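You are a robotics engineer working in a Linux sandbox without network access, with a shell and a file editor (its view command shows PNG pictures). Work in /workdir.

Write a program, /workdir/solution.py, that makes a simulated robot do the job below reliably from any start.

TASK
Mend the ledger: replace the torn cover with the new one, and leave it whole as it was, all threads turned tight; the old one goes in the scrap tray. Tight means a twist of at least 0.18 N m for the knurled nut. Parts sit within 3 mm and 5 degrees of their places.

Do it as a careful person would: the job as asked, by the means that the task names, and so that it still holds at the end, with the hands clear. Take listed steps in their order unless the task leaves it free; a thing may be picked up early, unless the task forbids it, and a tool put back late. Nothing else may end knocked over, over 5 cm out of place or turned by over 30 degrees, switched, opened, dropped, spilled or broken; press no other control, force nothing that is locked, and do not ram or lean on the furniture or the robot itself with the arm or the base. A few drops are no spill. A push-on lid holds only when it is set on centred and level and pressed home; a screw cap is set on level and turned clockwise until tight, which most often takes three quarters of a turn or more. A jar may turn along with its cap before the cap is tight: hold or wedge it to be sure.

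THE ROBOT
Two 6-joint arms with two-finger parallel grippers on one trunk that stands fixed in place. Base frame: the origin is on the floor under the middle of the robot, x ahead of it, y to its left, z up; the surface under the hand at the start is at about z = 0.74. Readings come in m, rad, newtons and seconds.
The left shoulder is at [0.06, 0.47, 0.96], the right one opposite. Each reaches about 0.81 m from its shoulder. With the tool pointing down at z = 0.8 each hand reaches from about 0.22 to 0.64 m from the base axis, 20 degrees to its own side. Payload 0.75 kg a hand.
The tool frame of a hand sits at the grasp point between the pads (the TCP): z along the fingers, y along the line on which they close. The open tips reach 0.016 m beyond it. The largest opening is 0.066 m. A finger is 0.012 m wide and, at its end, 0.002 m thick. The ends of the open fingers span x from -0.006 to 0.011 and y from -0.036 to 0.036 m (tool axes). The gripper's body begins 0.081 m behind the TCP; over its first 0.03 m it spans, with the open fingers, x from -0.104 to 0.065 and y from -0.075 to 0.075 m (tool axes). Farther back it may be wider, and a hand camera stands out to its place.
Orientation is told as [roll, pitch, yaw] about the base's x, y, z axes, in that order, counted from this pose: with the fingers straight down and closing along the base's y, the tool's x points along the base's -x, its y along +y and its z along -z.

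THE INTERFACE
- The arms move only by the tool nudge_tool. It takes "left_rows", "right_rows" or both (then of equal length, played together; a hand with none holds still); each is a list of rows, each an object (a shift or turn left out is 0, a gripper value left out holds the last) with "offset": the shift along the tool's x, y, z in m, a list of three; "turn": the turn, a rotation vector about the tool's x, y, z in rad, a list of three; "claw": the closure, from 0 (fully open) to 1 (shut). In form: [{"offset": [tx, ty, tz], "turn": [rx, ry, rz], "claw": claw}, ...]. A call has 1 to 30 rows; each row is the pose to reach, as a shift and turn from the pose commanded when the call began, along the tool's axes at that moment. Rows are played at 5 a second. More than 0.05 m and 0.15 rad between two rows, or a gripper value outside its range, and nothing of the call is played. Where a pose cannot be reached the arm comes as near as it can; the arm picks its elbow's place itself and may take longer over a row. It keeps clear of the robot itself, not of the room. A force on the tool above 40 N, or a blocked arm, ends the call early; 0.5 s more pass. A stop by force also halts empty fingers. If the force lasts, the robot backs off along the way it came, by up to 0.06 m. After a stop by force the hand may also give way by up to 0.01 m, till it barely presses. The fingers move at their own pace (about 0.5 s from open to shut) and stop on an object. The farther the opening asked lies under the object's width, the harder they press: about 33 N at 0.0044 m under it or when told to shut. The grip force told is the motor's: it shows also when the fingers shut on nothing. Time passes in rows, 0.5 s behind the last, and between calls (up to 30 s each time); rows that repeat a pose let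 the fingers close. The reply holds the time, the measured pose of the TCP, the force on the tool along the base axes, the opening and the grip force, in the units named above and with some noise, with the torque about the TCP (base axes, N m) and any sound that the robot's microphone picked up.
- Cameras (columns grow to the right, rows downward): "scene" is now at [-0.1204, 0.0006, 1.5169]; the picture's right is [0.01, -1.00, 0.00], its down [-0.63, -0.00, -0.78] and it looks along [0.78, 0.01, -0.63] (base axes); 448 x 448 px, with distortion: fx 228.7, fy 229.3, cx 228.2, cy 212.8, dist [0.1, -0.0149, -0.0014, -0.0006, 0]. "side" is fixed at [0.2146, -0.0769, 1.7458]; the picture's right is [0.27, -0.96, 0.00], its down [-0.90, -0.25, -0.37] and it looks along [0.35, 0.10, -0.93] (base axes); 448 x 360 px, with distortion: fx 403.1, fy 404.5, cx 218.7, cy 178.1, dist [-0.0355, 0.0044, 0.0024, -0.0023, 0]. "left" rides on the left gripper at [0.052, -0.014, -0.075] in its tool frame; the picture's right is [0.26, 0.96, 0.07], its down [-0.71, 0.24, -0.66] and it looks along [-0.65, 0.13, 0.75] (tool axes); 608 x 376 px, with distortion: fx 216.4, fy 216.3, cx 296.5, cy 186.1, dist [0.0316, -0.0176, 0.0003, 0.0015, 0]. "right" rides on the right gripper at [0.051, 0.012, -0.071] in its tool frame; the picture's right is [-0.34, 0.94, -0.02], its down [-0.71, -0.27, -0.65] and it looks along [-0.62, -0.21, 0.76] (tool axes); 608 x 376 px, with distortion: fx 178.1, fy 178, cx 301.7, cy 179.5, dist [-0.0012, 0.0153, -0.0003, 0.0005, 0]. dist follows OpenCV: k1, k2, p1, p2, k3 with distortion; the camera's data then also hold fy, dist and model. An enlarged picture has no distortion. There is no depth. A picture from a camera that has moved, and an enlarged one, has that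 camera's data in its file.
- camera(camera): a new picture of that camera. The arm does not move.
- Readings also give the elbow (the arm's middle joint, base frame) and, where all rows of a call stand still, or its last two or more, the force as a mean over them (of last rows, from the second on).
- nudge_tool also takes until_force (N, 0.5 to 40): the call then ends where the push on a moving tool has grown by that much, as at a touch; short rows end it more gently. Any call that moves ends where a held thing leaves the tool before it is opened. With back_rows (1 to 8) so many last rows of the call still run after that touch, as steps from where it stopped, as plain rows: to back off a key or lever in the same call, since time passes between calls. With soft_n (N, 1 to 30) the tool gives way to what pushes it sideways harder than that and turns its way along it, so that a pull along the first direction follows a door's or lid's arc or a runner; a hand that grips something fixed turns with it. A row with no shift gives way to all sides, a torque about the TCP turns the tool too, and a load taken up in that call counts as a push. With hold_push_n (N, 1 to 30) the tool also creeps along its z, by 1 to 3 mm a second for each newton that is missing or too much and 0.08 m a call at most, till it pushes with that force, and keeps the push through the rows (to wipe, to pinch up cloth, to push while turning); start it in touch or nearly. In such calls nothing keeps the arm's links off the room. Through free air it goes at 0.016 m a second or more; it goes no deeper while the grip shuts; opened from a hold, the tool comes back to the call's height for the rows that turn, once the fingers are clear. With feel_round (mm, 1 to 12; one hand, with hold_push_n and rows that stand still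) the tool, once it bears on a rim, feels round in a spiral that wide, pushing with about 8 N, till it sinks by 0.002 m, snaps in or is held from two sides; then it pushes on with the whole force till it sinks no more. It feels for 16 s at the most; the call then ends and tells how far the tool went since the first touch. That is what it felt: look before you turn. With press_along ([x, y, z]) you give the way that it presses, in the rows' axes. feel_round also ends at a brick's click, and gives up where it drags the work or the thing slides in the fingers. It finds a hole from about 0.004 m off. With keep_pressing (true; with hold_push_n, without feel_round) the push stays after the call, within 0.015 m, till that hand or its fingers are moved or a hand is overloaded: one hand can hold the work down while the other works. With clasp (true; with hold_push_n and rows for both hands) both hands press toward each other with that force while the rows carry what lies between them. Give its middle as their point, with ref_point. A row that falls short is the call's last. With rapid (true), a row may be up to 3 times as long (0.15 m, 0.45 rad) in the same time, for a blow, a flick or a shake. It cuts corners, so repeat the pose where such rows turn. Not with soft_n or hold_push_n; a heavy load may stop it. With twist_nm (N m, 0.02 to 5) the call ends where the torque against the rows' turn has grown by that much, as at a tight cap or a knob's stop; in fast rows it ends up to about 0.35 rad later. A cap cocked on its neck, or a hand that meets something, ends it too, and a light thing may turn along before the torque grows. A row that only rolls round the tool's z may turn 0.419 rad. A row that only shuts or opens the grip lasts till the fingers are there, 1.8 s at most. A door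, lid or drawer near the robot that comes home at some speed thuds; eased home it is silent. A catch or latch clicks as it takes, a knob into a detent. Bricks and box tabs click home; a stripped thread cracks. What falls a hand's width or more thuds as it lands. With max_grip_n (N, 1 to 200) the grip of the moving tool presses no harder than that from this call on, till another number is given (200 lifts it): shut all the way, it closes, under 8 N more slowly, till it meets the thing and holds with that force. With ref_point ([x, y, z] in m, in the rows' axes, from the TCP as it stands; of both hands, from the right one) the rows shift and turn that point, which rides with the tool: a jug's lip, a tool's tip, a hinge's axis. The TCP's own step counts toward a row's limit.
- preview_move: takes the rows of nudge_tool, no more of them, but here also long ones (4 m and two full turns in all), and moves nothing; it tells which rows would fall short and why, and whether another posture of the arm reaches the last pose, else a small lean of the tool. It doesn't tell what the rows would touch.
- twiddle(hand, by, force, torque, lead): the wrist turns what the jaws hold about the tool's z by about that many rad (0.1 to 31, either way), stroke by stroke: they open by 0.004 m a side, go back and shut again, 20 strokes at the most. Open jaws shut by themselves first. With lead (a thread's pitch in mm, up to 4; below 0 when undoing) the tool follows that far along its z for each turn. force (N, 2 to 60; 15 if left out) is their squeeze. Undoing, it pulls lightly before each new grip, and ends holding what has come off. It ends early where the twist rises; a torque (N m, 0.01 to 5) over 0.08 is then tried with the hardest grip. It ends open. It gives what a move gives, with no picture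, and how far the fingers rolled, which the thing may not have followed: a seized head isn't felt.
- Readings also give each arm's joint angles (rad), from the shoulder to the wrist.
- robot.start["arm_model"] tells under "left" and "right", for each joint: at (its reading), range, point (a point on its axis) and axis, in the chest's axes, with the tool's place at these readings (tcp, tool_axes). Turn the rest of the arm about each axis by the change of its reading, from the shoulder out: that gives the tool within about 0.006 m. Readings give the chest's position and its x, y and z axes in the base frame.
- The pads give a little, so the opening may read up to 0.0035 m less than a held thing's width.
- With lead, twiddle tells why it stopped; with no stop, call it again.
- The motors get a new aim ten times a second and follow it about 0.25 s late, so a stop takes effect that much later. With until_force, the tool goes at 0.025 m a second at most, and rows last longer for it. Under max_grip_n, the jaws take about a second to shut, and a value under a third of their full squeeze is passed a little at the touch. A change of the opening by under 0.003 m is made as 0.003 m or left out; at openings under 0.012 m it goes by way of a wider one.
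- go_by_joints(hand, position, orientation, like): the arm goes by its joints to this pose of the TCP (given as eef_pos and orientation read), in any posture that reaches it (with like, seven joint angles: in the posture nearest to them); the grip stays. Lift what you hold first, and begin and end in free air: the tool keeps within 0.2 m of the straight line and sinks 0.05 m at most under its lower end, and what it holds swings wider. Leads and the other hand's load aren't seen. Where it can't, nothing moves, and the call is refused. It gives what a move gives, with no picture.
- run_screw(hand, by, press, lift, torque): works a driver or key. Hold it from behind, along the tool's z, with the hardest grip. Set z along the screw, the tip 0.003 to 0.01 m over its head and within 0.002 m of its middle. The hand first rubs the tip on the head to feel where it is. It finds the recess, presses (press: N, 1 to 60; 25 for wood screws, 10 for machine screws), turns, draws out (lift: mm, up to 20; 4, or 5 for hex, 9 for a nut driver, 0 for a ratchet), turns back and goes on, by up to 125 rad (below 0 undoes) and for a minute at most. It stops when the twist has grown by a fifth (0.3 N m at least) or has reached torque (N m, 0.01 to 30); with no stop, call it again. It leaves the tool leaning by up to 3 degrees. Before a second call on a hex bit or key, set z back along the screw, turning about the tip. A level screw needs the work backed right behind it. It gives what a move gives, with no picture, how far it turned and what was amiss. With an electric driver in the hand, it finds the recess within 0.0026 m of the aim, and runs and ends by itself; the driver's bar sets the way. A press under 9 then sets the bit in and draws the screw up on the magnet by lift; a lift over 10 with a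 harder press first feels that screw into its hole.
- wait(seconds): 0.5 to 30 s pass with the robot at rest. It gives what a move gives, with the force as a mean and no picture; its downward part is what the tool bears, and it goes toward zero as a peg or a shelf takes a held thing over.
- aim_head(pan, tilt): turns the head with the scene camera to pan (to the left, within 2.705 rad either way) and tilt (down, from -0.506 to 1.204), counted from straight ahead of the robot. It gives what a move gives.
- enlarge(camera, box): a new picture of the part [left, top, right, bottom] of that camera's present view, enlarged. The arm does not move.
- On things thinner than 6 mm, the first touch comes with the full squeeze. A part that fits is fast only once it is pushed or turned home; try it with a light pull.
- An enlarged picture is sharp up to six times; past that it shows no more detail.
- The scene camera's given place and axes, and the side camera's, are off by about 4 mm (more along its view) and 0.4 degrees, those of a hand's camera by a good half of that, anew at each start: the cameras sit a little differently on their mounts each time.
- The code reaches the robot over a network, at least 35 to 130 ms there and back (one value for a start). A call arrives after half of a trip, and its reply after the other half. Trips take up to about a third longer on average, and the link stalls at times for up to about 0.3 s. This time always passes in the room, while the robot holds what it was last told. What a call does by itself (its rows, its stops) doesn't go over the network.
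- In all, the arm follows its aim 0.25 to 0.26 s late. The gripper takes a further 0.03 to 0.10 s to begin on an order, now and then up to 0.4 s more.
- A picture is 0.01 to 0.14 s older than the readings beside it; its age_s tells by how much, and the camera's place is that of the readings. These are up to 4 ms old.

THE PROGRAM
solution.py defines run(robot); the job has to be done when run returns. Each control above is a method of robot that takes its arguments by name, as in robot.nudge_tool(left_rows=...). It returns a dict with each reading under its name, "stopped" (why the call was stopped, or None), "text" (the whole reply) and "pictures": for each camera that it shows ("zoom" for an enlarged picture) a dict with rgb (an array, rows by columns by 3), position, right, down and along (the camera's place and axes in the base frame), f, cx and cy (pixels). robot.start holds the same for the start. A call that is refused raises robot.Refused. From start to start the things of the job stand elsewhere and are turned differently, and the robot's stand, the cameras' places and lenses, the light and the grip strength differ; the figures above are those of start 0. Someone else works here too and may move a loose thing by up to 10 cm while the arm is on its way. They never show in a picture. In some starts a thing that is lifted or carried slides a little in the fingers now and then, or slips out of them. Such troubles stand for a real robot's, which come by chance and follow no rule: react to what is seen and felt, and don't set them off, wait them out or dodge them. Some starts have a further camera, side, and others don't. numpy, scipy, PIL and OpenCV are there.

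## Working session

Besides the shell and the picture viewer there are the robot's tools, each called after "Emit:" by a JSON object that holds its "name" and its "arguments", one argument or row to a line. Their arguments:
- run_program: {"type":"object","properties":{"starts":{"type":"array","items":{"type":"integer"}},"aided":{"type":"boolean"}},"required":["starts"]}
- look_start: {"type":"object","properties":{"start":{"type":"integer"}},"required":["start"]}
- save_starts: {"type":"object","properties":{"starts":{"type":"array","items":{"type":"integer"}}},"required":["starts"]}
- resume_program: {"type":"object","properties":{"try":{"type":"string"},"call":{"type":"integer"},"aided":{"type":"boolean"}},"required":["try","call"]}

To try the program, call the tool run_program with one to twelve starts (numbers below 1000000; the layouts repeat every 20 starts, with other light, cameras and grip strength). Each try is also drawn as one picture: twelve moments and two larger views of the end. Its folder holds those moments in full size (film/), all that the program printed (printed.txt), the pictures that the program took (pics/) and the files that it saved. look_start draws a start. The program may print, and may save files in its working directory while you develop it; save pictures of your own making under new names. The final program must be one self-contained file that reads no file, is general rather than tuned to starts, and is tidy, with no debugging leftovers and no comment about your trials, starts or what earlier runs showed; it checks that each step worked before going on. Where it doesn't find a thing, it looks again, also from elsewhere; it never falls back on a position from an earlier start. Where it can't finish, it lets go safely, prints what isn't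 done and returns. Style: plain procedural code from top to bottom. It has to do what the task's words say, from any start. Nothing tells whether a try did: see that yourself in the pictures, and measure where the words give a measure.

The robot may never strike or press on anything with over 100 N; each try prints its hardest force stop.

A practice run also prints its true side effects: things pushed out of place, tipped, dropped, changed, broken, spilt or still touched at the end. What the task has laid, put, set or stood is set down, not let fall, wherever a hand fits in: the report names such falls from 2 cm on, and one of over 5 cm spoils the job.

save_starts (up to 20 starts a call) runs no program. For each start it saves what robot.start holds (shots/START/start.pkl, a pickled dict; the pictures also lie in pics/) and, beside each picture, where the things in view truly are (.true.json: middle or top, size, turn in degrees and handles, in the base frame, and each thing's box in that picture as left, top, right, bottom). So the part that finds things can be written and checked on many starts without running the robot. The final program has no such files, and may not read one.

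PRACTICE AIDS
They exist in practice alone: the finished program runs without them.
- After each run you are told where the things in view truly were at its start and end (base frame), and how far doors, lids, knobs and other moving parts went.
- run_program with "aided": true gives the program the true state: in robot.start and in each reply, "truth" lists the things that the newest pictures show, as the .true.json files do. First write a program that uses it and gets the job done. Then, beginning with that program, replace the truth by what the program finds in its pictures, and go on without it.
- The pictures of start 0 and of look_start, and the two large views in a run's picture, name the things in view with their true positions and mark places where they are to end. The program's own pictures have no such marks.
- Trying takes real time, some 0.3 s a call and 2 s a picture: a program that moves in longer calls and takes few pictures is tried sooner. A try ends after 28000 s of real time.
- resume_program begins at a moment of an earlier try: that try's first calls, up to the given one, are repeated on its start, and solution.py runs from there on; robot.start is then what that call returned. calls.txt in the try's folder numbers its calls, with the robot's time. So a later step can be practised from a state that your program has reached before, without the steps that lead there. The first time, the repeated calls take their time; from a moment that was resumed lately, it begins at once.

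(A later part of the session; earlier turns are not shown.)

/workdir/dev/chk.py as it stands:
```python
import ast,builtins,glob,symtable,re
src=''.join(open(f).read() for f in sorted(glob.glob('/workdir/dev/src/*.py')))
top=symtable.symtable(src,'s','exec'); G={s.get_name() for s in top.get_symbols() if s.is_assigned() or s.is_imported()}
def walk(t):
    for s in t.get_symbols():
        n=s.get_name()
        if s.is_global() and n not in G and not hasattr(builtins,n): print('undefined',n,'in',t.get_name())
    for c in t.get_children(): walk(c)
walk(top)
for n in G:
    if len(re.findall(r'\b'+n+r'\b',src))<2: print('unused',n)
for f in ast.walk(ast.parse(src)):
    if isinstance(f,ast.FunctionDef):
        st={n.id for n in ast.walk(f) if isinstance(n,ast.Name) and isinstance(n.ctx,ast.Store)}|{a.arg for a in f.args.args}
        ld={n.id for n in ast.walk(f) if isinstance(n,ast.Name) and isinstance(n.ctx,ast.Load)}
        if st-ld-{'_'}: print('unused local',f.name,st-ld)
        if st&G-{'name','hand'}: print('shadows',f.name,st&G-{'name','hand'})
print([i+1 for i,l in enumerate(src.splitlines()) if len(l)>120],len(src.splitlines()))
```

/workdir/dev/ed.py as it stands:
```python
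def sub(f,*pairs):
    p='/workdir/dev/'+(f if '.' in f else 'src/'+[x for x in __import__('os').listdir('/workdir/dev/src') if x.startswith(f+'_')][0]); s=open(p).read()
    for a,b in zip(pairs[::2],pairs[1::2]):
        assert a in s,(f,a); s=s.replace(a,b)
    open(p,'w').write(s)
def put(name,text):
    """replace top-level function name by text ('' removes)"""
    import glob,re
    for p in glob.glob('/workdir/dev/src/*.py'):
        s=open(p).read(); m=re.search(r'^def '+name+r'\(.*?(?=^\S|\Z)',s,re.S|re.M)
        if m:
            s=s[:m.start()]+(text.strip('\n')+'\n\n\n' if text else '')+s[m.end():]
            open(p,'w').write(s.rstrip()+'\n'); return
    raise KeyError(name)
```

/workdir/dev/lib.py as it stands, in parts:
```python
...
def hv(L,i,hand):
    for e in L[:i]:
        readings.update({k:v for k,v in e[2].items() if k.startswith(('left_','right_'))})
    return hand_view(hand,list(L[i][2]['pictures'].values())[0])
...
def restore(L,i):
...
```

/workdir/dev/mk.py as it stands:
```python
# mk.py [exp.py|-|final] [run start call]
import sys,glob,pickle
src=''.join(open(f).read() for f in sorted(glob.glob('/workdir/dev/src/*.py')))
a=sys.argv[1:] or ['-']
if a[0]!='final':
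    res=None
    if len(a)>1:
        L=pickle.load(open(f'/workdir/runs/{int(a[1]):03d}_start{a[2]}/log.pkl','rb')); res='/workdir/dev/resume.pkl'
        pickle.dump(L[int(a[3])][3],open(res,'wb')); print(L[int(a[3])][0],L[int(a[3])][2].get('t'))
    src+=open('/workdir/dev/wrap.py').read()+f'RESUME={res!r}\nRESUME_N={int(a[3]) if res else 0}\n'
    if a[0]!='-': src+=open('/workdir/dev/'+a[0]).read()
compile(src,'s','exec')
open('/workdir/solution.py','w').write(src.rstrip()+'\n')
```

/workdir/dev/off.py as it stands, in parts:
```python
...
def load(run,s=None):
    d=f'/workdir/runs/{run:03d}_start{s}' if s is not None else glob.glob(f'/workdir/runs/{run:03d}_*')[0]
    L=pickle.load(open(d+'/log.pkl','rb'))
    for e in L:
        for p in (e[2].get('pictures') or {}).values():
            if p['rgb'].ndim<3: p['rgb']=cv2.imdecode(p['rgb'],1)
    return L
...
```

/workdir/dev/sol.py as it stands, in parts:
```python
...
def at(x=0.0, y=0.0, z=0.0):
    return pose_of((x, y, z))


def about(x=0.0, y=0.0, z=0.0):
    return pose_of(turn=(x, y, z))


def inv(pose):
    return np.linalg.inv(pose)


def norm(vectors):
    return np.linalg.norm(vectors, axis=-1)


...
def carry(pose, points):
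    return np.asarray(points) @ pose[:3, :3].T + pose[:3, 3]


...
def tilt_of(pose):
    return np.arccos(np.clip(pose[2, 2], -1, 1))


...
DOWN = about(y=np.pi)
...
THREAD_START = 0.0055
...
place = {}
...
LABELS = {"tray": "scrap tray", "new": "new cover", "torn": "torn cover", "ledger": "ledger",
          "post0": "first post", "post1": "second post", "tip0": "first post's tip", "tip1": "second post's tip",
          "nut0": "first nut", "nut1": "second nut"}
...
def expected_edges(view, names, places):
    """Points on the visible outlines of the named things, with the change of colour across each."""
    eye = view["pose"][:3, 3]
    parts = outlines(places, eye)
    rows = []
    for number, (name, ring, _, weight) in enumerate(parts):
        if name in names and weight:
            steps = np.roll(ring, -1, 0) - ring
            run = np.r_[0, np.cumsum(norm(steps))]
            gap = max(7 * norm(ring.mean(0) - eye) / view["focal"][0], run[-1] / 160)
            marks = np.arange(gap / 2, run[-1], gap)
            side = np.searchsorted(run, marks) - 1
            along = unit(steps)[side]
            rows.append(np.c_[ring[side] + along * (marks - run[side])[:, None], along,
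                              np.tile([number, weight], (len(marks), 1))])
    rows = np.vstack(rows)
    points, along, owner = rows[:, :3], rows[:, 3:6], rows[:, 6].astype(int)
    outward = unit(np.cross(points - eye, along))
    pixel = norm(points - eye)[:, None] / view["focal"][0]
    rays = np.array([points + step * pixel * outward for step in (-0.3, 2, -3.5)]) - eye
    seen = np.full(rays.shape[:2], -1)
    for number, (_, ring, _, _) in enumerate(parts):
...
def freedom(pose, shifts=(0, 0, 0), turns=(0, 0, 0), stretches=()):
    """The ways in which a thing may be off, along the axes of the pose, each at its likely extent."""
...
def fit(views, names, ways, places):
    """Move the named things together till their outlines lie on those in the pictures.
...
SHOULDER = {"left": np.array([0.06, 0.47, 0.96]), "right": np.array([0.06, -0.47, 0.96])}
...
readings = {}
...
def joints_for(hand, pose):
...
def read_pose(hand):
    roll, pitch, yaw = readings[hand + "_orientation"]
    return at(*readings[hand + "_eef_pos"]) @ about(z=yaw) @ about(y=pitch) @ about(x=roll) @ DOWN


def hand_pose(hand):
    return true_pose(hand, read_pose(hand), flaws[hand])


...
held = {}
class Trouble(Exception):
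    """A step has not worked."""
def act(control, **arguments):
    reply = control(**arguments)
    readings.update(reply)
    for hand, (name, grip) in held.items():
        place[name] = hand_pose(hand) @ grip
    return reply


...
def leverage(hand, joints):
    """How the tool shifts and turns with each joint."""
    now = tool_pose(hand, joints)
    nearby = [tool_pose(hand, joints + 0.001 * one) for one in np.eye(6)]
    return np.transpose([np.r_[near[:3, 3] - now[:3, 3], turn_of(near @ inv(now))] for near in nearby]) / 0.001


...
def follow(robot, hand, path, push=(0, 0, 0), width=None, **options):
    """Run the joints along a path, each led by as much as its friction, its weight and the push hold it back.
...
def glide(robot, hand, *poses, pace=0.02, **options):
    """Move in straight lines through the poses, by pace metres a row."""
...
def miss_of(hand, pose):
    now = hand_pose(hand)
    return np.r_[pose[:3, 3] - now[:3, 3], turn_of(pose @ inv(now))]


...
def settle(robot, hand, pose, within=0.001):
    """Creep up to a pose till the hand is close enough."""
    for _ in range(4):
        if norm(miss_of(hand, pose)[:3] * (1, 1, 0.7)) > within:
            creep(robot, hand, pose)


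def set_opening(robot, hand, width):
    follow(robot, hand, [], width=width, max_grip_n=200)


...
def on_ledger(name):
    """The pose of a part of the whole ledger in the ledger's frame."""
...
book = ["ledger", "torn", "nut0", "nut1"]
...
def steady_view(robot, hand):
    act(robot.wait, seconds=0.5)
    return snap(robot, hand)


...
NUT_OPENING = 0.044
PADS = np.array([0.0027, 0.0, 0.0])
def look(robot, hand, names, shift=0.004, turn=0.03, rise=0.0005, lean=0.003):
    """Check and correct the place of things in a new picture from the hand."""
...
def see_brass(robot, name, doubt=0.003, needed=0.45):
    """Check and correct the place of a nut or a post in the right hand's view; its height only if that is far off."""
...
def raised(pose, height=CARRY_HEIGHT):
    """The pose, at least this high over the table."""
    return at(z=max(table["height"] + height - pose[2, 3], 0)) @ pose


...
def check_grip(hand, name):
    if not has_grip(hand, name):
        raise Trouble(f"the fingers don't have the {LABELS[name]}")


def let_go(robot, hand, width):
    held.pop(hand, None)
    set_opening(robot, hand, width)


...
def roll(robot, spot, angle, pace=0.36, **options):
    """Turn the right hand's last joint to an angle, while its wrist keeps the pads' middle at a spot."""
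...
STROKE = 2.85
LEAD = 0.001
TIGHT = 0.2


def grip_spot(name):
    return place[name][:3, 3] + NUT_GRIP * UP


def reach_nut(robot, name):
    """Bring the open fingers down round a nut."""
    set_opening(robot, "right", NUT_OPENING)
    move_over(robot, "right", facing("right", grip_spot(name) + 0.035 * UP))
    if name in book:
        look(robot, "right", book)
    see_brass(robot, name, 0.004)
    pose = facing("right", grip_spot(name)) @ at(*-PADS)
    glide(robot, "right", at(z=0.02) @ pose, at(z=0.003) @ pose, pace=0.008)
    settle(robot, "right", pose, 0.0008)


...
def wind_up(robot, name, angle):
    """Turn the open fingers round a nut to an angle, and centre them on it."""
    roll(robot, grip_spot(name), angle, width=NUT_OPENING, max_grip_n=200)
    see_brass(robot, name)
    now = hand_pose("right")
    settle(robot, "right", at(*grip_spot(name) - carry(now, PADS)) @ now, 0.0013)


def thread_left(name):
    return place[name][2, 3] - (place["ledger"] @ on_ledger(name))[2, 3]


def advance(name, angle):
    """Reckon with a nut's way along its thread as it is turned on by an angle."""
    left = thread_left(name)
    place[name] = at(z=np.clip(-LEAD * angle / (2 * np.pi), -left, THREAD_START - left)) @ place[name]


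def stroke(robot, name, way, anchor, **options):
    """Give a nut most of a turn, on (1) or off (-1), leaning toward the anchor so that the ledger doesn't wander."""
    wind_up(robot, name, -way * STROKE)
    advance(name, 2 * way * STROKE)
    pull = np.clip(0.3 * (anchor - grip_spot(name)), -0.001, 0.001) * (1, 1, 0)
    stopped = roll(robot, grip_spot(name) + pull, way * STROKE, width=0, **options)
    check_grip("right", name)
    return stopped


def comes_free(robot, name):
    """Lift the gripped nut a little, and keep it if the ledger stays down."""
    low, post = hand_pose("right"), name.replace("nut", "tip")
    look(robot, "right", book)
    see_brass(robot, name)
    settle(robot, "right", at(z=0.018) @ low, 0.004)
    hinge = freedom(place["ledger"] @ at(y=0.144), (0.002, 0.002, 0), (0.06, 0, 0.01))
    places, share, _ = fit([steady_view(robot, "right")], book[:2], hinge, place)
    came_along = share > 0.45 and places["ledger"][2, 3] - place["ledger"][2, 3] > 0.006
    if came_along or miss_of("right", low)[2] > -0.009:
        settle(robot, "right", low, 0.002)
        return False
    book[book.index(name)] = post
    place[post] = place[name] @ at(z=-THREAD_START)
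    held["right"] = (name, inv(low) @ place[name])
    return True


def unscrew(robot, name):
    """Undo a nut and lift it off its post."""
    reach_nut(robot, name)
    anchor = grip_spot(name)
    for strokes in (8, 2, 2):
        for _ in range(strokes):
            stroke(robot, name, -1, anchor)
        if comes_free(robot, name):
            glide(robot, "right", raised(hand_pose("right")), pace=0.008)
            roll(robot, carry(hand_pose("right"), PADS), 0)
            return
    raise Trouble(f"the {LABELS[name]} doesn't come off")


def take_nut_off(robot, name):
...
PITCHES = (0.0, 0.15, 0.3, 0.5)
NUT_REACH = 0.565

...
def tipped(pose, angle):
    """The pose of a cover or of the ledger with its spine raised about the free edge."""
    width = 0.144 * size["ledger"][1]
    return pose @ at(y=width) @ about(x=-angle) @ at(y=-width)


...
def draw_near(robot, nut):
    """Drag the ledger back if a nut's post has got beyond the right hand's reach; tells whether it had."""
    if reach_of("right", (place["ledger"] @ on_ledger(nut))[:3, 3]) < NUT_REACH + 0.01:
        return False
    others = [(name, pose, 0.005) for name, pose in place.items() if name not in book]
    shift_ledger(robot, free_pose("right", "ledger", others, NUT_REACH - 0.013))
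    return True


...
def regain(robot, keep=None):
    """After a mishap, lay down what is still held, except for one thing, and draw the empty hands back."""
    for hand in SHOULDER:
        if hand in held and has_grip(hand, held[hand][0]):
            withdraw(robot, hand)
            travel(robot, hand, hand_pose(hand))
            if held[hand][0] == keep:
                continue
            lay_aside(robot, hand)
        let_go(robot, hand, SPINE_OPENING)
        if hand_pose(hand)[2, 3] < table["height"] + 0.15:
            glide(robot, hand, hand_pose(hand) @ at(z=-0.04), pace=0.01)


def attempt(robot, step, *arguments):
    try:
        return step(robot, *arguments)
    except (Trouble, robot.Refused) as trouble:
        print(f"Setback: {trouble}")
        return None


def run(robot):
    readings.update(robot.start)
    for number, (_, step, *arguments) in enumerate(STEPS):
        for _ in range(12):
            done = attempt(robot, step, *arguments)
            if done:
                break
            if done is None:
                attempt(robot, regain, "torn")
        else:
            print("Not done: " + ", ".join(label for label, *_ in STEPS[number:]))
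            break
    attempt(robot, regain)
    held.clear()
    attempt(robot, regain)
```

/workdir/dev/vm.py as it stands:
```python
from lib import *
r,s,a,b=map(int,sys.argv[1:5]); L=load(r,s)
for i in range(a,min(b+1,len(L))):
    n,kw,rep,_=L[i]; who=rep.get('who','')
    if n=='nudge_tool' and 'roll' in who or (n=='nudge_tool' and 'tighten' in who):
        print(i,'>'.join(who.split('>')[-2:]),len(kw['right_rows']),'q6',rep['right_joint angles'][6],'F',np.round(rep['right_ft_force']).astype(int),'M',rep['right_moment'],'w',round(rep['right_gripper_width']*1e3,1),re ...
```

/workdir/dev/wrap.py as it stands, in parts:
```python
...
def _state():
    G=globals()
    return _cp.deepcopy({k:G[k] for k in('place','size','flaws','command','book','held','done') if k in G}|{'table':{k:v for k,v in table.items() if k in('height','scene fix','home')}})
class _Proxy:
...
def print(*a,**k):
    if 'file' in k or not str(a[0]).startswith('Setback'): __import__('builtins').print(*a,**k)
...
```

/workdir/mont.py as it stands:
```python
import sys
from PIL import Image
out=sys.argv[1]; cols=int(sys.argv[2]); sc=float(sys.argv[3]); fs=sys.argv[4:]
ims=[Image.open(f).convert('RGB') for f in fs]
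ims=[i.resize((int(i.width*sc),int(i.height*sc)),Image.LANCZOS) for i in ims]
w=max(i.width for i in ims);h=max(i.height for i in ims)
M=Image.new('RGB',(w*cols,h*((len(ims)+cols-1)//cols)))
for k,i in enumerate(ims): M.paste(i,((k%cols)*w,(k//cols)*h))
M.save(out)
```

View /workdir/runs/030_start2/film.png

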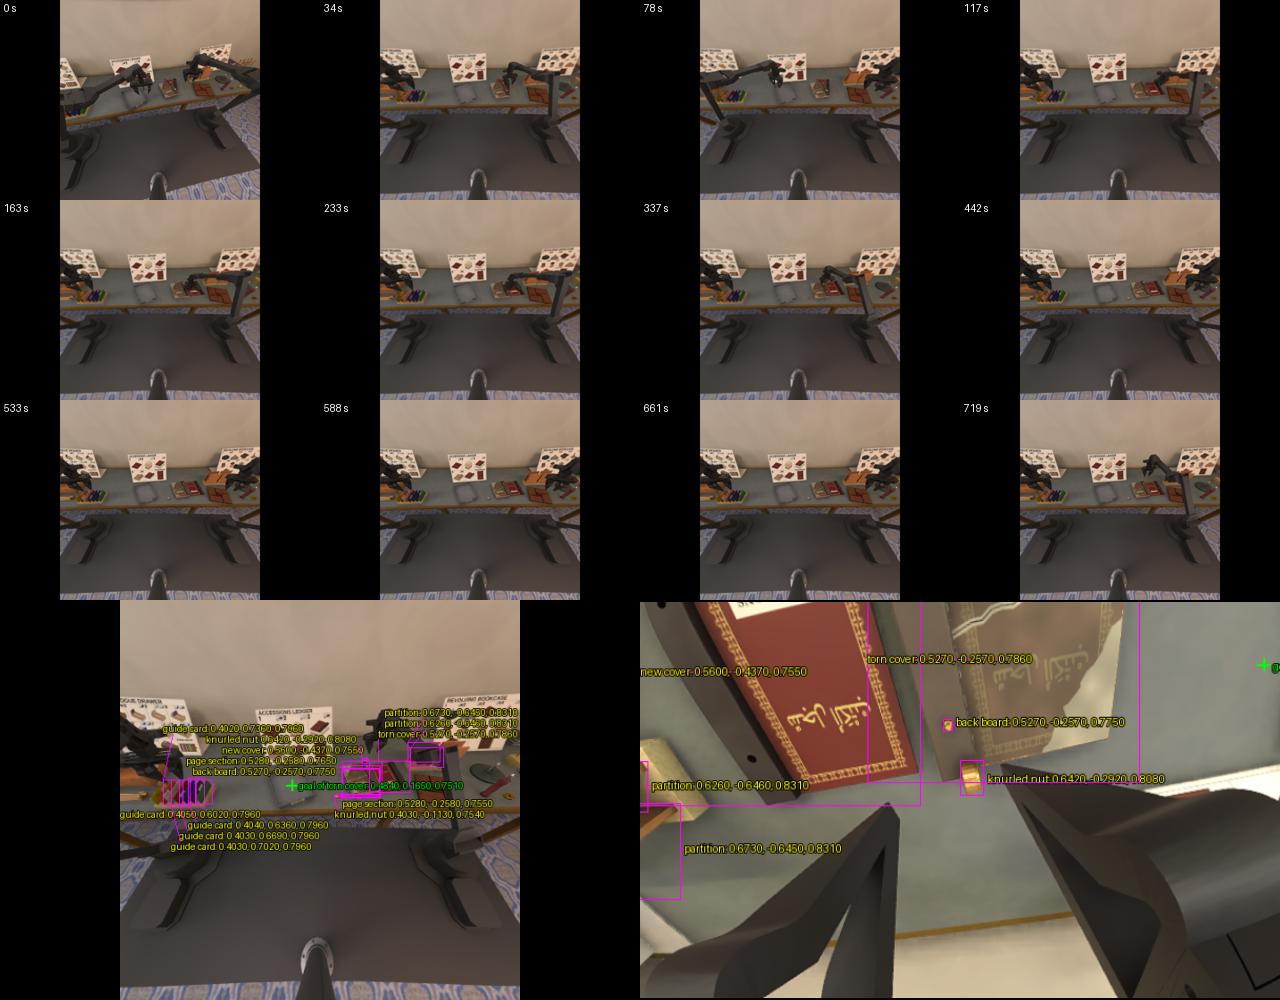

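```bash
cd /workdir/dev; python v.py 2>/dev/null 30 2 256 345 | grep -v "wind_up>roll" | cut -c1-160; python ../mont.py ../pics/a.png 2 1 ../runs/030_start2/fits/0262* ../runs/030_start2/fits/0267* ../runs/030_start2/fits/0279* ../runs/030_start2/fits/0285*
```

```text
    256 TRUE back [ 515 -247  775  -81    0] new  [ 560 -437  755  -83    0] knur [ 403 -113  754    0    0] knur [ 587 -301  808    0    0] torn [ 515 -247  78
258 settle>creep r [ 592.8 -301.   809.6] F [4 2 2] Mz -0.03 w 44.2 
259 settle>creep r [ 592.5 -301.2  809.5] F [9 3 1] Mz -0.07 w 44.2 
260 stroke>roll r [ 592.6 -300.   809.8] F [6 2 0] Mz -0.1 w 26.3 
265 settle>creep r [ 591.6 -299.9  824.2] F [13  4 -3] Mz 0.1 w 26.3 
    265 TRUE knur [ 586 -301  823    0    1]
268 settle>creep r [ 592.7 -300.2  810.6] F [-6 -2  1] Mz -0.03 w 26.3 
272 settle>creep r [ 591.  -302.5  808.2] F [-16  -6   0] Mz 0.06 w 44.4 
273 stroke>roll r [ 590.8 -300.5  808.9] F [4 1 0] Mz -0.1 w 26.4 
    273 TRUE knur [ 587 -302  809    0    4]
    274 TRUE knur [ 403 -113  754    0    0] knur [ 587 -302  808    0    0]
277 stroke>roll r [ 590.8 -300.5  810.2] F [-7 -2  0] Mz -0.07 w 26.4 
282 settle>creep r [ 588.  -301.5  823.2] F [ 2  1 -5] Mz 0.03 w 26.4 
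    282 TRUE knur [ 584 -303  822    0    2]
283 settle>creep r [ 589.3 -301.   823.3] F [ 2  1 -5] Mz -0.09 w 26.4 
286 settle>creep r [ 591.1 -300.3  811.3] F [-7 -3  2] Mz 0.15 w 26.4 
290 stroke>roll r [ 592.9 -293.7  810.3] F [-10  -4   0] Mz 0.15 w 0.0 STOP
    290 TRUE back [ 528 -255  775  -78    0] knur [ 602 -305  808    0    0] torn [ 527 -254  786  -78    0]
291 let_go>set_opening l [ 281.6  517.5 1039.7] F [-3  2 -2] Mz -0.09 w 47.0 
    291 TRUE knur [ 403 -113  754    0    0]
292 let_go>set_opening r [ 593.1 -290.8  809.2] F [7 4 0] Mz -0.05 w 47.2 
    292 TRUE knur [ 604 -308  808    0    0]
293 regain>glide r [ 592.9 -290.9  845.3] F [ 0  0 -6] Mz 0.02 w 47.2 
294 park>travel l [ 281.8  516.8 1040.8] F [6 1 4] Mz 0.11 w 47.0 
295 park>travel r [ 283.3 -517.2 1041.2] F [6 2 3] Mz 0.0 w 47.2 
303 reach_nut>set_opening r [ 283.1 -517.  1040.9] F [0 0 1] Mz -0.01 w 44.2 
304 move_over>travel r [ 608.8 -308.3  871. ] F [-20  -6  -2] Mz 0.11 w 44.2 
305 move_over>glide r [ 609.9 -307.7  839.7] F [ 3 -1  3] Mz 0.13 w 44.2 
310 reach_nut>glide r [ 616.6 -306.1  808.8] F [4 0 4] Mz 0.09 w 44.2 
311 settle>creep r [ 615.4 -304.2  805.7] F [2 0 3] Mz 0.01 w 44.2 
312 settle>creep r [ 613.8 -306.5  803. ] F [-14  -5   1] Mz 0.05 w 44.2 
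313 settle>creep r [ 614.1 -305.   803.1] F [-6  0 -3] Mz -0.07 w 44.2 
314 settle>creep r [ 615.5 -305.7  803.3] F [ 7  2 -4] Mz 0.1 w 44.2 
318 settle>creep r [ 605.3 -309.8  803.7] F [ 6  2 -4] Mz 0.0 w 44.2 
319 settle>creep r [ 604.8 -309.7  803.8] F [-4 -1 -3] Mz -0.07 w 44.2 
320 settle>creep r [ 607.1 -308.6  805. ] F [19  6 -3] Mz 0.1 w 44.2 
321 settle>creep r [ 606.2 -309.1  805. ] F [ 7  2 -2] Mz -0.11 w 44.2 
322 stroke>roll r [ 605.2 -307.2  805. ] F [ 1  1 -1] Mz -0.13 w 26.0 
326 settle>creep r [ 605.7 -310.   806.3] F [14  4 -2] Mz -0.01 w 44.0 
327 stroke>roll r [ 606.1 -307.8  807.5] F [4 2 0] Mz -0.1 w 26.3 
331 stroke>roll r [ 605.4 -306.8  808.4] F [0 1 0] Mz -0.1 w 26.4 
335 settle>creep r [ 604.5 -309.8  807.9] F [-16  -6   1] Mz 0.01 w 44.4 
336 stroke>roll r [ 604.1 -307.2  807.8] F [-2 -1  2] Mz -0.12 w 26.3 
    336 TRUE knur [ 601 -309  808    0    2]
340 stroke>roll r [ 605.3 -306.1  811.5] F [-18  -5   0] Mz -0.07 w 26.3 
    341 TRUE knur [ 642 -292  808    0   90] torn [ 527 -257  786  -80    0]
    342 TRUE knur [ 403 -113  754    0    0]
344 let_go>set_opening l [ 281.8  516.7 1040.8] F [2 0 0] Mz 0.02 w 47.0 
345 let_go>set_opening r [ 606.5 -308.6  810.3] F [-11  -3   0] Mz -0.02 w 47.3 
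```

View /workdir/pics/a.png

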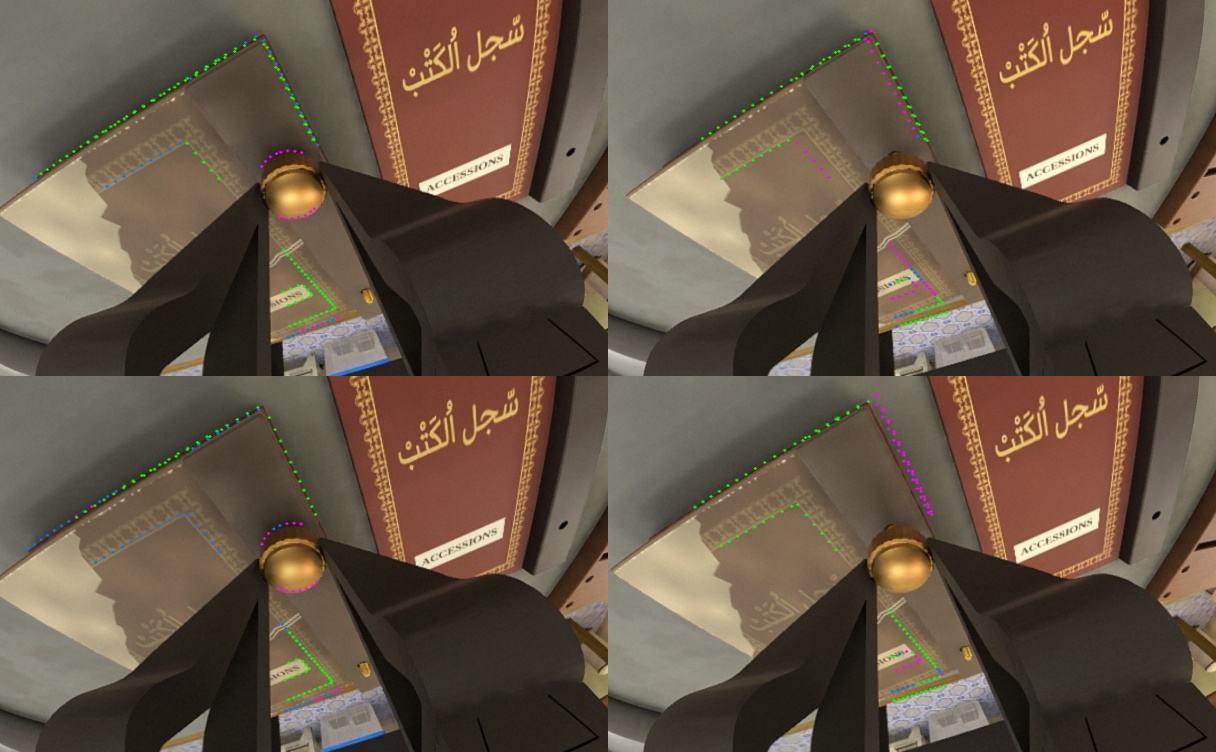

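```bash
cd /workdir/dev; cat > vt.py <<'E'
from lib import *
r=int(sys.argv[1]); import glob
for s in sys.argv[2:] or [d.split('start')[1] for d in sorted(glob.glob(f'/workdir/runs/{r:03d}_*'))]:
    L=load(r,int(s)); seq=[]; n=0
    for i,(nm,kw,rep,_) in enumerate(L):
        who=rep.get('who','')
        if who.endswith('tighten>roll'): seq.append((rep['right_joint angles'][6],rep['right_moment'][2],rep['right_gripper_width']*1e3,rep['right_grasp_force']))
        elif who.endswith('put_nut_on>stroke>roll'): n+=(rep['right_joint angles'][6]+2.85)/5.7
        elif seq and 'tighten' not in who:
            a=np.array(seq); d=np.diff(a[:,0]); print(s,i,f'fast {n:.1f} slow {d[(d>0)&(a[1:,3]>5)].sum()/5.7:.2f} drag {np.median(a[:,1]):.2f} grip {a[-1,3]:.0f} w {a[-8:,2].min():.1f}-{a[-8:,2].max():.1f}',' '.join(f"{'+' if dd>.1 else ''}{m*100:.0f}" for m,dd in zip(a[-14:,1],np.r_[0,d][-14:]))); seq=[]; n=0
E
python vt.py 30; python v.py 30 0 800 819 | cut -c1-140; python vm.py 30 0 470 476;  python vm.py 30 12 654 660
```

```text
0 664 fast 2.7 slow 3.94 drag 0.15 grip 33 w 26.6-43.9 24 23 +41 42 19 9 17 15 16 29 23 8 +55 54
0 818 fast 5.0 slow 1.55 drag 0.12 grip 17 w 19.4-27.7 +14 +12 +13 +6 +15 +13 +12 +12 +12 +15 +24 20 23 17
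0 851 fast 0.0 slow 0.02 drag 0.14 grip 33 w 27.4-43.9 12 8 16 11 14 42 47
1 609 fast 5.0 slow 2.73 drag 0.15 grip 33 w 27.3-27.8 +10 +12 +8 +17 +13 +22 26 25 22 21 30 33 41 50
1 820 fast 5.0 slow 2.67 drag 0.15 grip 33 w 27.4-27.6 +20 +12 +10 +12 +10 +8 +12 +14 +10 +14 +16 +36 47 50
12 586 fast 5.0 slow 2.55 drag 0.13 grip 33 w 24.4-25.0 +18 +18 +19 +25 30 28 13 25 20 31 35 37 40 42
12 838 fast 3.7 slow 3.87 drag 0.12 grip 33 w 24.3-25.0 +10 +15 +11 +12 +13 +9 +11 +12 +30 33 23 23 +48 47
3 578 fast 5.0 slow 1.86 drag 0.09 grip 33 w 27.3-27.7 +9 +5 +5 +8 +16 +23 10 16 +32 26 29 28 34 41
3 743 fast 5.0 slow 1.84 drag 0.13 grip 33 w 26.9-26.9 +7 +8 +12 +16 +15 +11 +15 +22 23 26 32 34 43 53
6 557 fast 5.0 slow 1.60 drag 0.14 grip 32 w 25.8-25.8 +17 +11 +11 +15 +14 +8 +12 +18 +24 23 33 36 40 43
6 730 fast 5.0 slow 1.60 drag 0.16 grip 33 w 25.5-25.5 +21 +14 +14 +13 +14 +14 +9 +11 +20 +26 30 33 43 51
800 tighten>roll r [ 535.9 -207.3  803.8] F [-6 -4  1] Mz 0.12 w 28.1 
    800 TRUE back [ 500 -141  769 -104    0] new  [ 500 -140  781 -104    0] knur [ 421 -189  797    0    0] knur [ 547 -220  797    0    0]
801 tighten>roll r [ 536.  -206.7  804.3] F [-2  0  1] Mz 0.07 w 28.1 
802 tighten>roll r [ 536.4 -206.   804.2] F [-2 -1  1] Mz 0.08 w 27.7 
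803 tighten>roll r [ 536.7 -205.6  804.5] F [-9 -5  0] Mz 0.07 w 27.4 
804 tighten>roll r [ 537.  -204.9  804.7] F [-5 -2  0] Mz 0.14 w 27.4 
805 tighten>roll r [ 537.4 -204.5  805. ] F [-5 -2  1] Mz 0.12 w 27.4 
806 tighten>roll r [ 537.7 -204.6  805.5] F [-5 -4  0] Mz 0.13 w 27.4 
807 tighten>roll r [ 538.4 -204.3  805.1] F [-5 -3  6] Mz 0.06 w 27.4 
808 tighten>roll r [ 538.7 -204.2  805.6] F [-6 -4  0] Mz 0.15 w 27.7 
809 tighten>roll r [ 539.4 -204.1  806. ] F [-4 -2  5] Mz 0.13 w 27.7 
810 tighten>roll r [ 539.8 -204.1  806.5] F [-2 -1  4] Mz 0.12 w 27.7 
811 tighten>roll r [ 540.6 -203.1  808. ] F [-3  0  7] Mz 0.12 w 25.9 
812 tighten>roll r [ 540.8 -203.2  808.3] F [-5 -3  6] Mz 0.12 w 25.9 
813 tighten>roll r [ 541.1 -203.5  808.4] F [-3 -2  4] Mz 0.15 w 25.9 
814 tighten>roll r [ 541.2 -204.1  808.6] F [-9 -7  4] Mz 0.24 w 25.9 
815 tighten>roll r [ 541.2 -204.   808.7] F [-4 -2  6] Mz 0.2 w 25.9 
816 tighten>roll r [ 541.1 -203.8  808.7] F [-3 -1  5] Mz 0.23 w 25.9 
817 tighten>roll r [ 540.1 -201.   812.6] F [-5  1 10] Mz 0.17 w 19.4 
818 let_go>set_opening l [ 279.6  516.4 1037. ] F [ 0 -1  1] Mz 0.03 w 41.0 STOP
819 park>travel l [ 279.7  516.2 1037. ] F [-1 -1 -4] Mz 0.09 w 41.0 
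470 wind_up>roll 20 q6 -2.85 F [3 2 0] M [-0.1, 0.08, -0.08] w 44.3 0.1 
474 stroke>roll 20 q6 0.899 F [2 2 0] M [-0.18, 0.01, -0.07] w 27.0 12.4 stopped in row 16 (right hand): the torque grew by the amount asked; the commanded pose is
654 wind_up>roll 20 q6 -2.852 F [-5 -4 -1] M [0.03, -0.01, -0.09] w 44.5 0.1 
658 stroke>roll 20 q6 1.236 F [1 2 0] M [-0.14, 0.09, -0.13] w 24.9 11.5 stopped in row 17 (right hand): the torque grew by the amount asked; the commanded pose is
```

```bash
cd /workdir/dev; cat > vk.py <<'E'
from lib import *
r,s,a,b=map(int,sys.argv[1:5]); L=load(r,s); nm=sys.argv[5]
for i in range(a,min(b+1,len(L))):
    n,kw,rep,_=L[i]; who=rep.get('who','')
    if n=='nudge_tool' and 'right_rows' in kw:
        restore(L,i); H=hand_pose('right'); q=joints_for('right',read_pose('right'))
        print(i,who.split('>')[-2][:7],'q6',round(q[5],2),'nut in tool',(carry(inv(H),grip_spot(nm))*1e3).round(1),'lean',np.degrees(H[:2,2]).round(1),'Ft',(H[:3,:3].T@rep['right_ft_force']).round(),'M',rep['right_moment'],'w',round(rep['right_gripper_width']*1e3,1),'q2',round(q[2],3))
E
python vk.py 30 0 785 817 nut1; grep "^78[0-9]\|^79[0-9]\|^83[0-9]\|^84[0-9]" ../runs/030_start0/dbg.txt | cut -c1-130; ls ../runs/030_start0/fits | tail -12
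```

```text
785 tighten q6 2.91 nut in tool [2.4 1.7 1.6] lean [ 2.9 -9.2] Ft [ 4.  0. -3.] M [0.41, 0.38, 0.15] w 27.4 q2 1.093
786 wind_up q6 -2.84 nut in tool [ 1.4 -0.4  3. ] lean [ 3.3 -9.2] Ft [ 8. -3.  0.] M [0.0, 0.14, -0.14] w 44.3 q2 1.09
789 settle q6 -2.85 nut in tool [2.2 0.6 1.5] lean [ 3.  -9.2] Ft [-4.  1. -2.] M [-0.07, -0.07, 0.02] w 44.3 q2 1.095
790 settle q6 -2.85 nut in tool [ 1.6 -0.5  1.5] lean [ 3.2 -9.6] Ft [ 2.  1. -3.] M [0.0, 0.11, 0.02] w 44.3 q2 1.091
791 settle q6 -2.85 nut in tool [ 3.6 -0.4 -0.1] lean [ 2.7 -9.7] Ft [-9.  3. -2.] M [0.0, -0.06, 0.02] w 44.3 q2 1.093
792 tighten q6 -2.8 nut in tool [ 3.5  0.5 -0.2] lean [ 2.7 -9.5] Ft [-5.  2. -0.] M [-0.1, 0.08, 0.14] w 44.3 q2 1.094
793 tighten q6 -2.75 nut in tool [ 3.4  0.5 -0.2] lean [ 2.7 -9.4] Ft [-4.  1. -0.] M [0.11, -0.03, 0.17] w 44.3 q2 1.092
794 tighten q6 -2.7 nut in tool [ 3.9  0.2 -0.1] lean [ 2.5 -9.5] Ft [-7.  3. -0.] M [0.13, 0.0, 0.18] w 44.3 q2 1.09
795 tighten q6 -2.65 nut in tool [ 2.3 -0.4  0. ] lean [ 3.  -9.4] Ft [-2.  0.  1.] M [0.0, -0.03, 0.13] w 44.3 q2 1.093
796 tighten q6 -2.6 nut in tool [ 3.7  1.  -0.1] lean [ 2.6 -9.2] Ft [-2.  0.  0.] M [0.0, -0.13, 0.17] w 44.3 q2 1.092
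797 tighten q6 -2.6 nut in tool [ 3.5  1.8 -0. ] lean [ 2.6 -8.9] Ft [ 6. -3. -1.] M [0.12, 0.04, 0.02] w 28.4 q2 1.09
798 tighten q6 -2.54 nut in tool [3.7 1.7 0.1] lean [ 2.7 -9. ] Ft [-0. -1. -0.] M [0.25, 0.2, 0.1] w 28.4 q2 1.092
799 tighten q6 -2.48 nut in tool [3.8 1.7 0.1] lean [ 2.8 -9. ] Ft [-1.  0. -0.] M [0.19, 0.19, 0.08] w 28.4 q2 1.093
800 tighten q6 -2.28 nut in tool [4.1 1.4 0. ] lean [ 3.  -9.2] Ft [-5.  5. -0.] M [0.09, 0.07, 0.12] w 28.1 q2 1.095
801 tighten q6 -2.08 nut in tool [4.4 1.  0.6] lean [ 3.3 -9.4] Ft [-1.  1. -1.] M [0.01, 0.18, 0.07] w 28.1 q2 1.095
802 tighten q6 -1.88 nut in tool [4.6 1.  0.7] lean [ 3.6 -9.6] Ft [-1.  2. -1.] M [0.07, 0.18, 0.08] w 27.7 q2 1.093
803 tighten q6 -1.69 nut in tool [4.8 0.6 1. ] lean [  3.9 -10. ] Ft [-2. 10.  1.] M [0.03, 0.17, 0.07] w 27.4 q2 1.093
804 tighten q6 -1.49 nut in tool [5.2 0.3 1.3] lean [  4.2 -10.1] Ft [-1.  5.  0.] M [-0.03, 0.32, 0.14] w 27.4 q2 1.093
805 tighten q6 -1.29 nut in tool [ 5.3 -0.2  1.7] lean [  4.6 -10.4] Ft [ 0.  5. -1.] M [0.13, 0.34, 0.12] w 27.4 q2 1.091
806 tighten q6 -1.08 nut in tool [ 4.9 -0.9  2.2] lean [  5. -11.] Ft [3. 5. 1.] M [0.17, 0.4, 0.13] w 27.4 q2 1.092
807 tighten q6 -0.88 nut in tool [ 5.  -1.2  1.9] lean [  5.3 -11.4] Ft [ 4.  4. -6.] M [-0.01, 0.66, 0.06] w 27.4 q2 1.088
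808 tighten q6 -0.69 nut in tool [ 4.8 -1.7  2.4] lean [  5.7 -11.8] Ft [6. 4. 0.] M [0.2, 0.38, 0.15] w 27.7 q2 1.088
809 tighten q6 -0.48 nut in tool [ 4.6 -2.   2.7] lean [  6.2 -12.3] Ft [ 4.  1. -5.] M [0.31, 0.32, 0.13] w 27.7 q2 1.088
810 tighten q6 -0.28 nut in tool [ 4.3 -2.3  3.2] lean [  6.6 -12.8] Ft [ 2.  0. -4.] M [0.34, 0.28, 0.12] w 27.7 q2 1.086
811 tighten q6 -0.08 nut in tool [ 5.  -2.9  4.9] lean [  7.2 -13.7] Ft [ 3.  0. -7.] M [0.03, 0.08, 0.12] w 25.9 q2 1.078
812 tighten q6 0.12 nut in tool [ 4.5 -3.3  5.2] lean [  7.6 -14.5] Ft [ 6. -1. -6.] M [0.47, 0.24, 0.12] w 25.9 q2 1.074
813 tighten q6 0.32 nut in tool [ 3.9 -3.6  5.3] lean [  8.1 -15.5] Ft [ 3. -2. -4.] M [0.46, 0.18, 0.15] w 25.9 q2 1.07
814 tighten q6 0.51 nut in tool [ 3.2 -3.6  5.3] lean [  8.6 -16.4] Ft [10. -6. -3.] M [0.34, 0.1, 0.24] w 25.9 q2 1.069
815 tighten q6 0.58 nut in tool [ 3.1 -3.7  5.5] lean [  9.  -17.2] Ft [ 4. -4. -5.] M [0.44, 0.16, 0.2] w 25.9 q2 1.066
816 tighten q6 0.64 nut in tool [ 2.8 -3.9  5.6] lean [  9.4 -18.1] Ft [ 3. -2. -5.] M [0.43, 0.16, 0.23] w 25.9 q2 1.062
817 tighten q6 0.69 nut in tool [ 2.6 -5.3 10.4] lean [ 10.4 -19. ] Ft [  3.  -2. -11.] M [0.14, 0.17, 0.17] w 19.4 q2 1.061
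785 t1106 STEP tighten nut1
788 t1112   fit nut1 0.93 13 d [-0.7 -0.8 -0.8] [-0.  0. -0.] -> [ 539.1 -209.7  784.2] -13.2 0.1
832 t1161   fit ledger+ 0.79 70 d [1.3 0.1 0.1] [-0.1  0.   0.2] -> [ 476.2 -195.7  735.5] -13.9 0.1
834 t1163   fit nut1 0.89 13 d [ 0.4  0.8 -1.3] [-0. -0. -0.] -> [ 540.  -210.5  783.6] -13.9 0.1
838 t1168 STEP tighten nut1
841 t1172   fit nut1 0.94 14 d [ 0.2 -0.6 -1.2] [-0. -0. -0.] -> [ 539.5 -211.3  783.6] -13.9 0.1
0826_ledger.jpg
0827_tray.jpg
0832_ledger.jpg
0834_nut1.jpg
0841_nut1.jpg
0852_nut1.jpg
0860_ledger.jpg
0861_tray.jpg
0866_ledger.jpg
0881_ledger.jpg
0882_ledger.jpg
0883_tray.jpg
```

```bash
cd /workdir/dev; cat > vl.py <<'E'
from lib import *
r=int(sys.argv[1]); import glob
for s in sys.argv[2:] or [d.split('start')[1] for d in sorted(glob.glob(f'/workdir/runs/{r:03d}_*'))]:
    L=load(r,int(s)); o=''; last=''
    for i,(nm,kw,rep,_) in enumerate(L):
        who=rep.get('who','')
        for k,t in(('unscrew>stroke>roll','u'),('put_nut_on>stroke>roll','s'),('tighten>set_opening','t'),('tighten>let_go>set_opening','T'),('circle_down>creep','c'),('pick_nut>grip>set_opening','p'),('lay_aside>let_go>set_opening','a'),('lower_new_cover>let_go>set_opening','n')):
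            if who.endswith(k):
                restore(L,i); H=hand_pose('right'); o+=f" {t*(t!=last)}{np.degrees(norm(H[:2,2])):.1f}"; last=t
    print(s,o)
E
python vl.py 30
```

```text
0  u1.3 1.4 1.7 1.8 2.2 2.2 2.5 2.8 a0.1 u1.9 2.4 2.4 2.6 2.7 2.6 2.7 3.1 a0.3 c0.6 n0.5 p0.2 c0.2 s1.4 1.7 0.9 t2.1 4.7 4.6 3.6 5.0 T3.7 p0.3 c0.2 s1.7 1.8 2.4 2.9 2.8 t1.6 9.3 1.4 T1.5
1  u1.9 1.7 2.4 2.1 2.4 2.8 2.8 3.8 a0.5 u2.5 2.3 2.8 3.0 3.1 3.3 3.5 3.8 a0.2 c0.8 n0.3 p0.1 c0.8 s2.3 2.3 2.1 2.5 2.6 t2.1 2.3 2.7 T4.0 p0.4 c0.4 0.3 s2.4 2.5 2.5 2.9 2.8 t2.0 5.1 5.1 T3.7
12  u0.9 0.9 1.2 1.3 1.2 1.1 1.2 0.9 a0.6 u1.3 1.8 1.8 1.7 2.0 2.1 2.4 2.7 a0.6 c0.6 n0.5 p0.2 c0.2 s2.5 3.0 3.3 3.6 3.5 t2.0 1.4 1.6 T4.6 p0.4 c0.6 s1.5 2.2 1.9 1.0 t1.6 2.7 3.5 1.5 T1.5
2  u1.7 2.1 1.8 1.9 2.0 1.6 1.9 1.9 a0.8 u2.5 2.5 2.7 3.1 3.1 3.2 2.6 2.7 3.8 3.9 3.0 3.2 3.0 3.2 3.7 3.6
3  u2.2 2.1 2.1 2.4 2.2 2.6 2.7 3.1 a0.3 u1.6 1.9 2.3 2.0 2.3 2.9 3.4 3.4 a0.5 c0.8 n0.3 p0.4 c0.2 s2.4 2.2 2.1 2.4 2.4 t2.0 4.2 T7.9 p0.3 c0.5 s2.1 2.4 2.7 2.7 3.0 t1.8 1.4 T1.2
6  u2.1 2.4 2.7 2.6 2.9 3.2 3.2 3.4 a0.3 u1.9 2.2 1.8 1.8 1.8 1.9 2.2 2.6 a0.2 c0.4 n0.5 p0.4 c0.9 s1.9 2.4 2.4 2.5 2.4 t1.3 6.3 T9.2 p0.1 c0.1 0.3 s1.9 2.0 2.5 2.5 2.7 t1.2 2.7 T1.9
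```

```bash
cd /workdir/dev; cat > e.py <<'E'
from ed import *
put('roll','''
def roll_path(spot, angle, pace):
    """The right arm's joints as the last one turns to an angle and the wrist keeps the pads' middle at a spot."""
    joints, start = joints_for("right", read_pose("right")), hand_pose("right")
    effect = leverage("right", joints)[:3, [1, 3, 4]]
    drift = spot - carry(start, PADS)
    drift[2] *= abs(drift[2]) > 0.0015
    turn, path = angle - joints[5], []
    for share in np.linspace(0, 1, int(abs(turn) / pace) + 2)[1:]:
        orbit = carry(start @ about(z=share * turn), PADS) - carry(start, PADS)
        shoulder, swing, pitch = np.linalg.solve(effect, share * drift - orbit)
        path.append(joints + (0, shoulder, 0, swing, pitch, share * turn))
    return path


def spin(robot, spot, angle, **options):
    return follow(robot, "right", roll_path(spot, angle, 0.36), rapid=True, **options)
''')
put('tighten','''
def twist_after(robot, path):
    follow(robot, "right", path)
    return readings["right_moment"][2]


def tighten(robot, name):
    """One stroke in short steps with the hardest grip; tells whether the twist, less the wrist's drag, got tight."""
    wind_up(robot, name, -STROKE)
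    drags = [twist_after(robot, [joints]) for joints in roll_path(grip_spot(name), 0.25 - STROKE, 0.06)]
    set_opening(robot, "right", 0)
    path, twists = roll_path(carry(hand_pose("right"), PADS), STROKE, 0.06), []
    while path:
        count = 3 if len(twists) > 2 and max(twists[-3:]) < 0.1 else 1
        twists.append(twist_after(robot, path[:count]) - np.mean(drags))
        check_grip("right", name)
        advance(name, 0.06 * count)
        del path[:count]
        if np.clip(np.subtract(twists[-8:], TIGHT), 0, 0.1).sum() > 0.15:
            let_go(robot, "right", NUT_OPENING)
            return True
        if twists[-1] < 0.08:
            drags.append(readings["right_moment"][2])
    return False
''')
put('comes_free','''
def comes_free(robot, name):
    """Lift the gripped nut a little, and keep it if the ledger stays down."""
    low, post = hand_pose("right"), name.replace("nut", "tip")
    look(robot, "right", book)
    see_brass(robot, name)
    settle(robot, "right", at(z=0.018) @ low, 0.004)
    rise, view, shares = -miss_of("right", low)[2], steady_view(robot, "right"), []
    for angle in (0, rise / 0.144):
        places = {part: tipped(place["ledger"], angle) @ on_ledger(part) for part in book[:2]}
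        ways = freedom(place[name], (0.0007, 0.0007, 0.0005), (0.003, 0.003, 0.006))
        shares.append(fit([view], book[:2], ways, places)[1])
    if rise < 0.009 or shares[1] > shares[0] + 0.1:
        settle(robot, "right", low, 0.002)
        return False
    book[book.index(name)] = post
    place[post] = place[name] @ at(z=-thread_left(name))
    held["right"] = (name, inv(low) @ place[name])
    return True
''')
put('unscrew','''
def unscrew(robot, name):
    """Undo a nut and lift it off its post."""
    reach_nut(robot, name)
    anchor = grip_spot(name)
    for _ in range(12):
        stroke(robot, name, -1, anchor)
        undone[name] += STROKE / np.pi * LEAD
        if undone[name] > THREAD_START + LEAD and comes_free(robot, name):
            glide(robot, "right", raised(hand_pose("right")), pace=0.008)
            spin(robot, carry(hand_pose("right"), PADS), 0)
            return
    raise Trouble(f"the {LABELS[name]} doesn't come off")
''')
sub('j','LEAD = 0.001\nTIGHT = 0.2\n','LEAD = 0.001\nTIGHT = 0.2\nundone = {"nut0": 0.0, "nut1": 0.0}\n',
'''    roll(robot, grip_spot(name), angle,''','''    if tilt_of(hand_pose("right") @ DOWN) > 0.08:
        reach_nut(robot, name)
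    spin(robot, grip_spot(name), angle,''','stopped = roll(','stopped = spin(',
'''    pose = facing("right", grip_spot(name)) @ at(*-PADS)
''','''    pose = facing("right", grip_spot(name))
''','''settle(robot, "right", pose, 0.0008)''','''settle(robot, "right", pose @ at(*-PADS), 0.0008)''')
sub('k','NUT_REACH = 0.565','NUT_REACH = 0.555','NUT_REACH + 0.01:','NUT_REACH + 0.012:')
sub('l','''            glide(robot, hand, hand_pose(hand) @ at(z=-0.04), pace=0.01)
''','''            glide(robot, hand, hand_pose(hand) @ at(z=-0.04), pace=0.01)
    return True
''','''            if done is None:
                attempt(robot, regain, "torn")
''','''            if done is None and not attempt(robot, regain, "torn"):
                attempt(robot, regain, "torn")
''')
sub('e','''    for hand, (name, grip) in held.items():
        place[name] = hand_pose(hand) @ grip''','''    for hand, (name, in_hand) in held.items():
        place[name] = hand_pose(hand) @ in_hand''')
put('facing','''
def facing(hand, spot):
    """The hand straight down at a spot, with its last joint in the middle."""
    x, y, _ = spot - SHOULDER[hand]
    return at(*spot) @ about(z=np.arctan2(y, x)) @ DOWN
''')
sub('c','run = np','lengths = np','run[-1]','lengths[-1]','sorted(run,','sorted(lengths,','run[side]','lengths[side]')
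for f in ('vt.py','vl.py'): sub(f,'stroke>roll','stroke>spin')
sub('vt.py','tighten>roll','tighten>twist_after')
E
python e.py; python chk.py; grep -n "facing(" src/* | grep -v "def " | wc -l
cat > t12.py <<'E'
from lib import *
for r,ss in ((30,(0,1,2,3,6,12)),(28,(0,4,5,12,14,18))):
  for s in ss:
    L=load(r,s); o=''
    for i,e in enumerate(L):
        if e[0]=='camera' and e[2].get('who','').endswith('comes_free>steady_view>snap'):
            j=max(k for k in range(i) if L[k][0]=='enlarge'); restore(L,j); low=hand_pose('right'); restore(L,i-1); view=hv(L,i,'right')
            name=min([n for n in book if 'nut' in n],key=lambda n:norm(place[n][:3,3]-low[:3,3])); rise=-miss_of('right',low)[2]; sh=[]
            for angle in (0, rise / 0.144):
                places = {part: tipped(place["ledger"], angle) @ on_ledger(part) for part in book[:2]}
                ways = freedom(place[name], (0.0007, 0.0007, 0.0005), (0.003, 0.003, 0.006))
                sh.append(fit([view], book[:2], ways, places)[1])
            o+=f' | {rise*1e3:.0f} {sh[0]:.2f} {sh[1]:.2f}'
    print(r,s,o)
E
python t12.py
```

```text
unused run
[] 1699
6
30 0  | 16 0.71 0.37 | 15 0.62 0.47
30 1  | 17 0.66 0.19 | 14 0.76 0.24
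30 2  | 17 0.70 0.30 | 14 0.68 0.46 | 13 0.65 0.50
30 3  | 16 0.69 0.20 | 15 0.67 0.50
30 6  | 16 0.71 0.41 | 13 0.72 0.55
30 12  | 15 0.82 0.38 | 16 0.75 0.44
28 0  | 16 0.75 0.33 | 15 0.57 0.55
28 4  | 18 0.76 0.46 | 15 0.65 0.58
28 5  | 16 0.62 0.24 | 14 0.43 0.42
28 12  | 16 0.83 0.36 | 14 0.64 0.43
28 14  | 17 0.78 0.43 | 14 0.67 0.66
28 18  | 17 0.65 0.35 | 17 0.46 0.30 | 16 0.58 0.36
```

```bash
cd /workdir/dev; sed -i "s/'held','done')/'held','undone')/" wrap.py; python mk.py -
```

```text
(no output)
```

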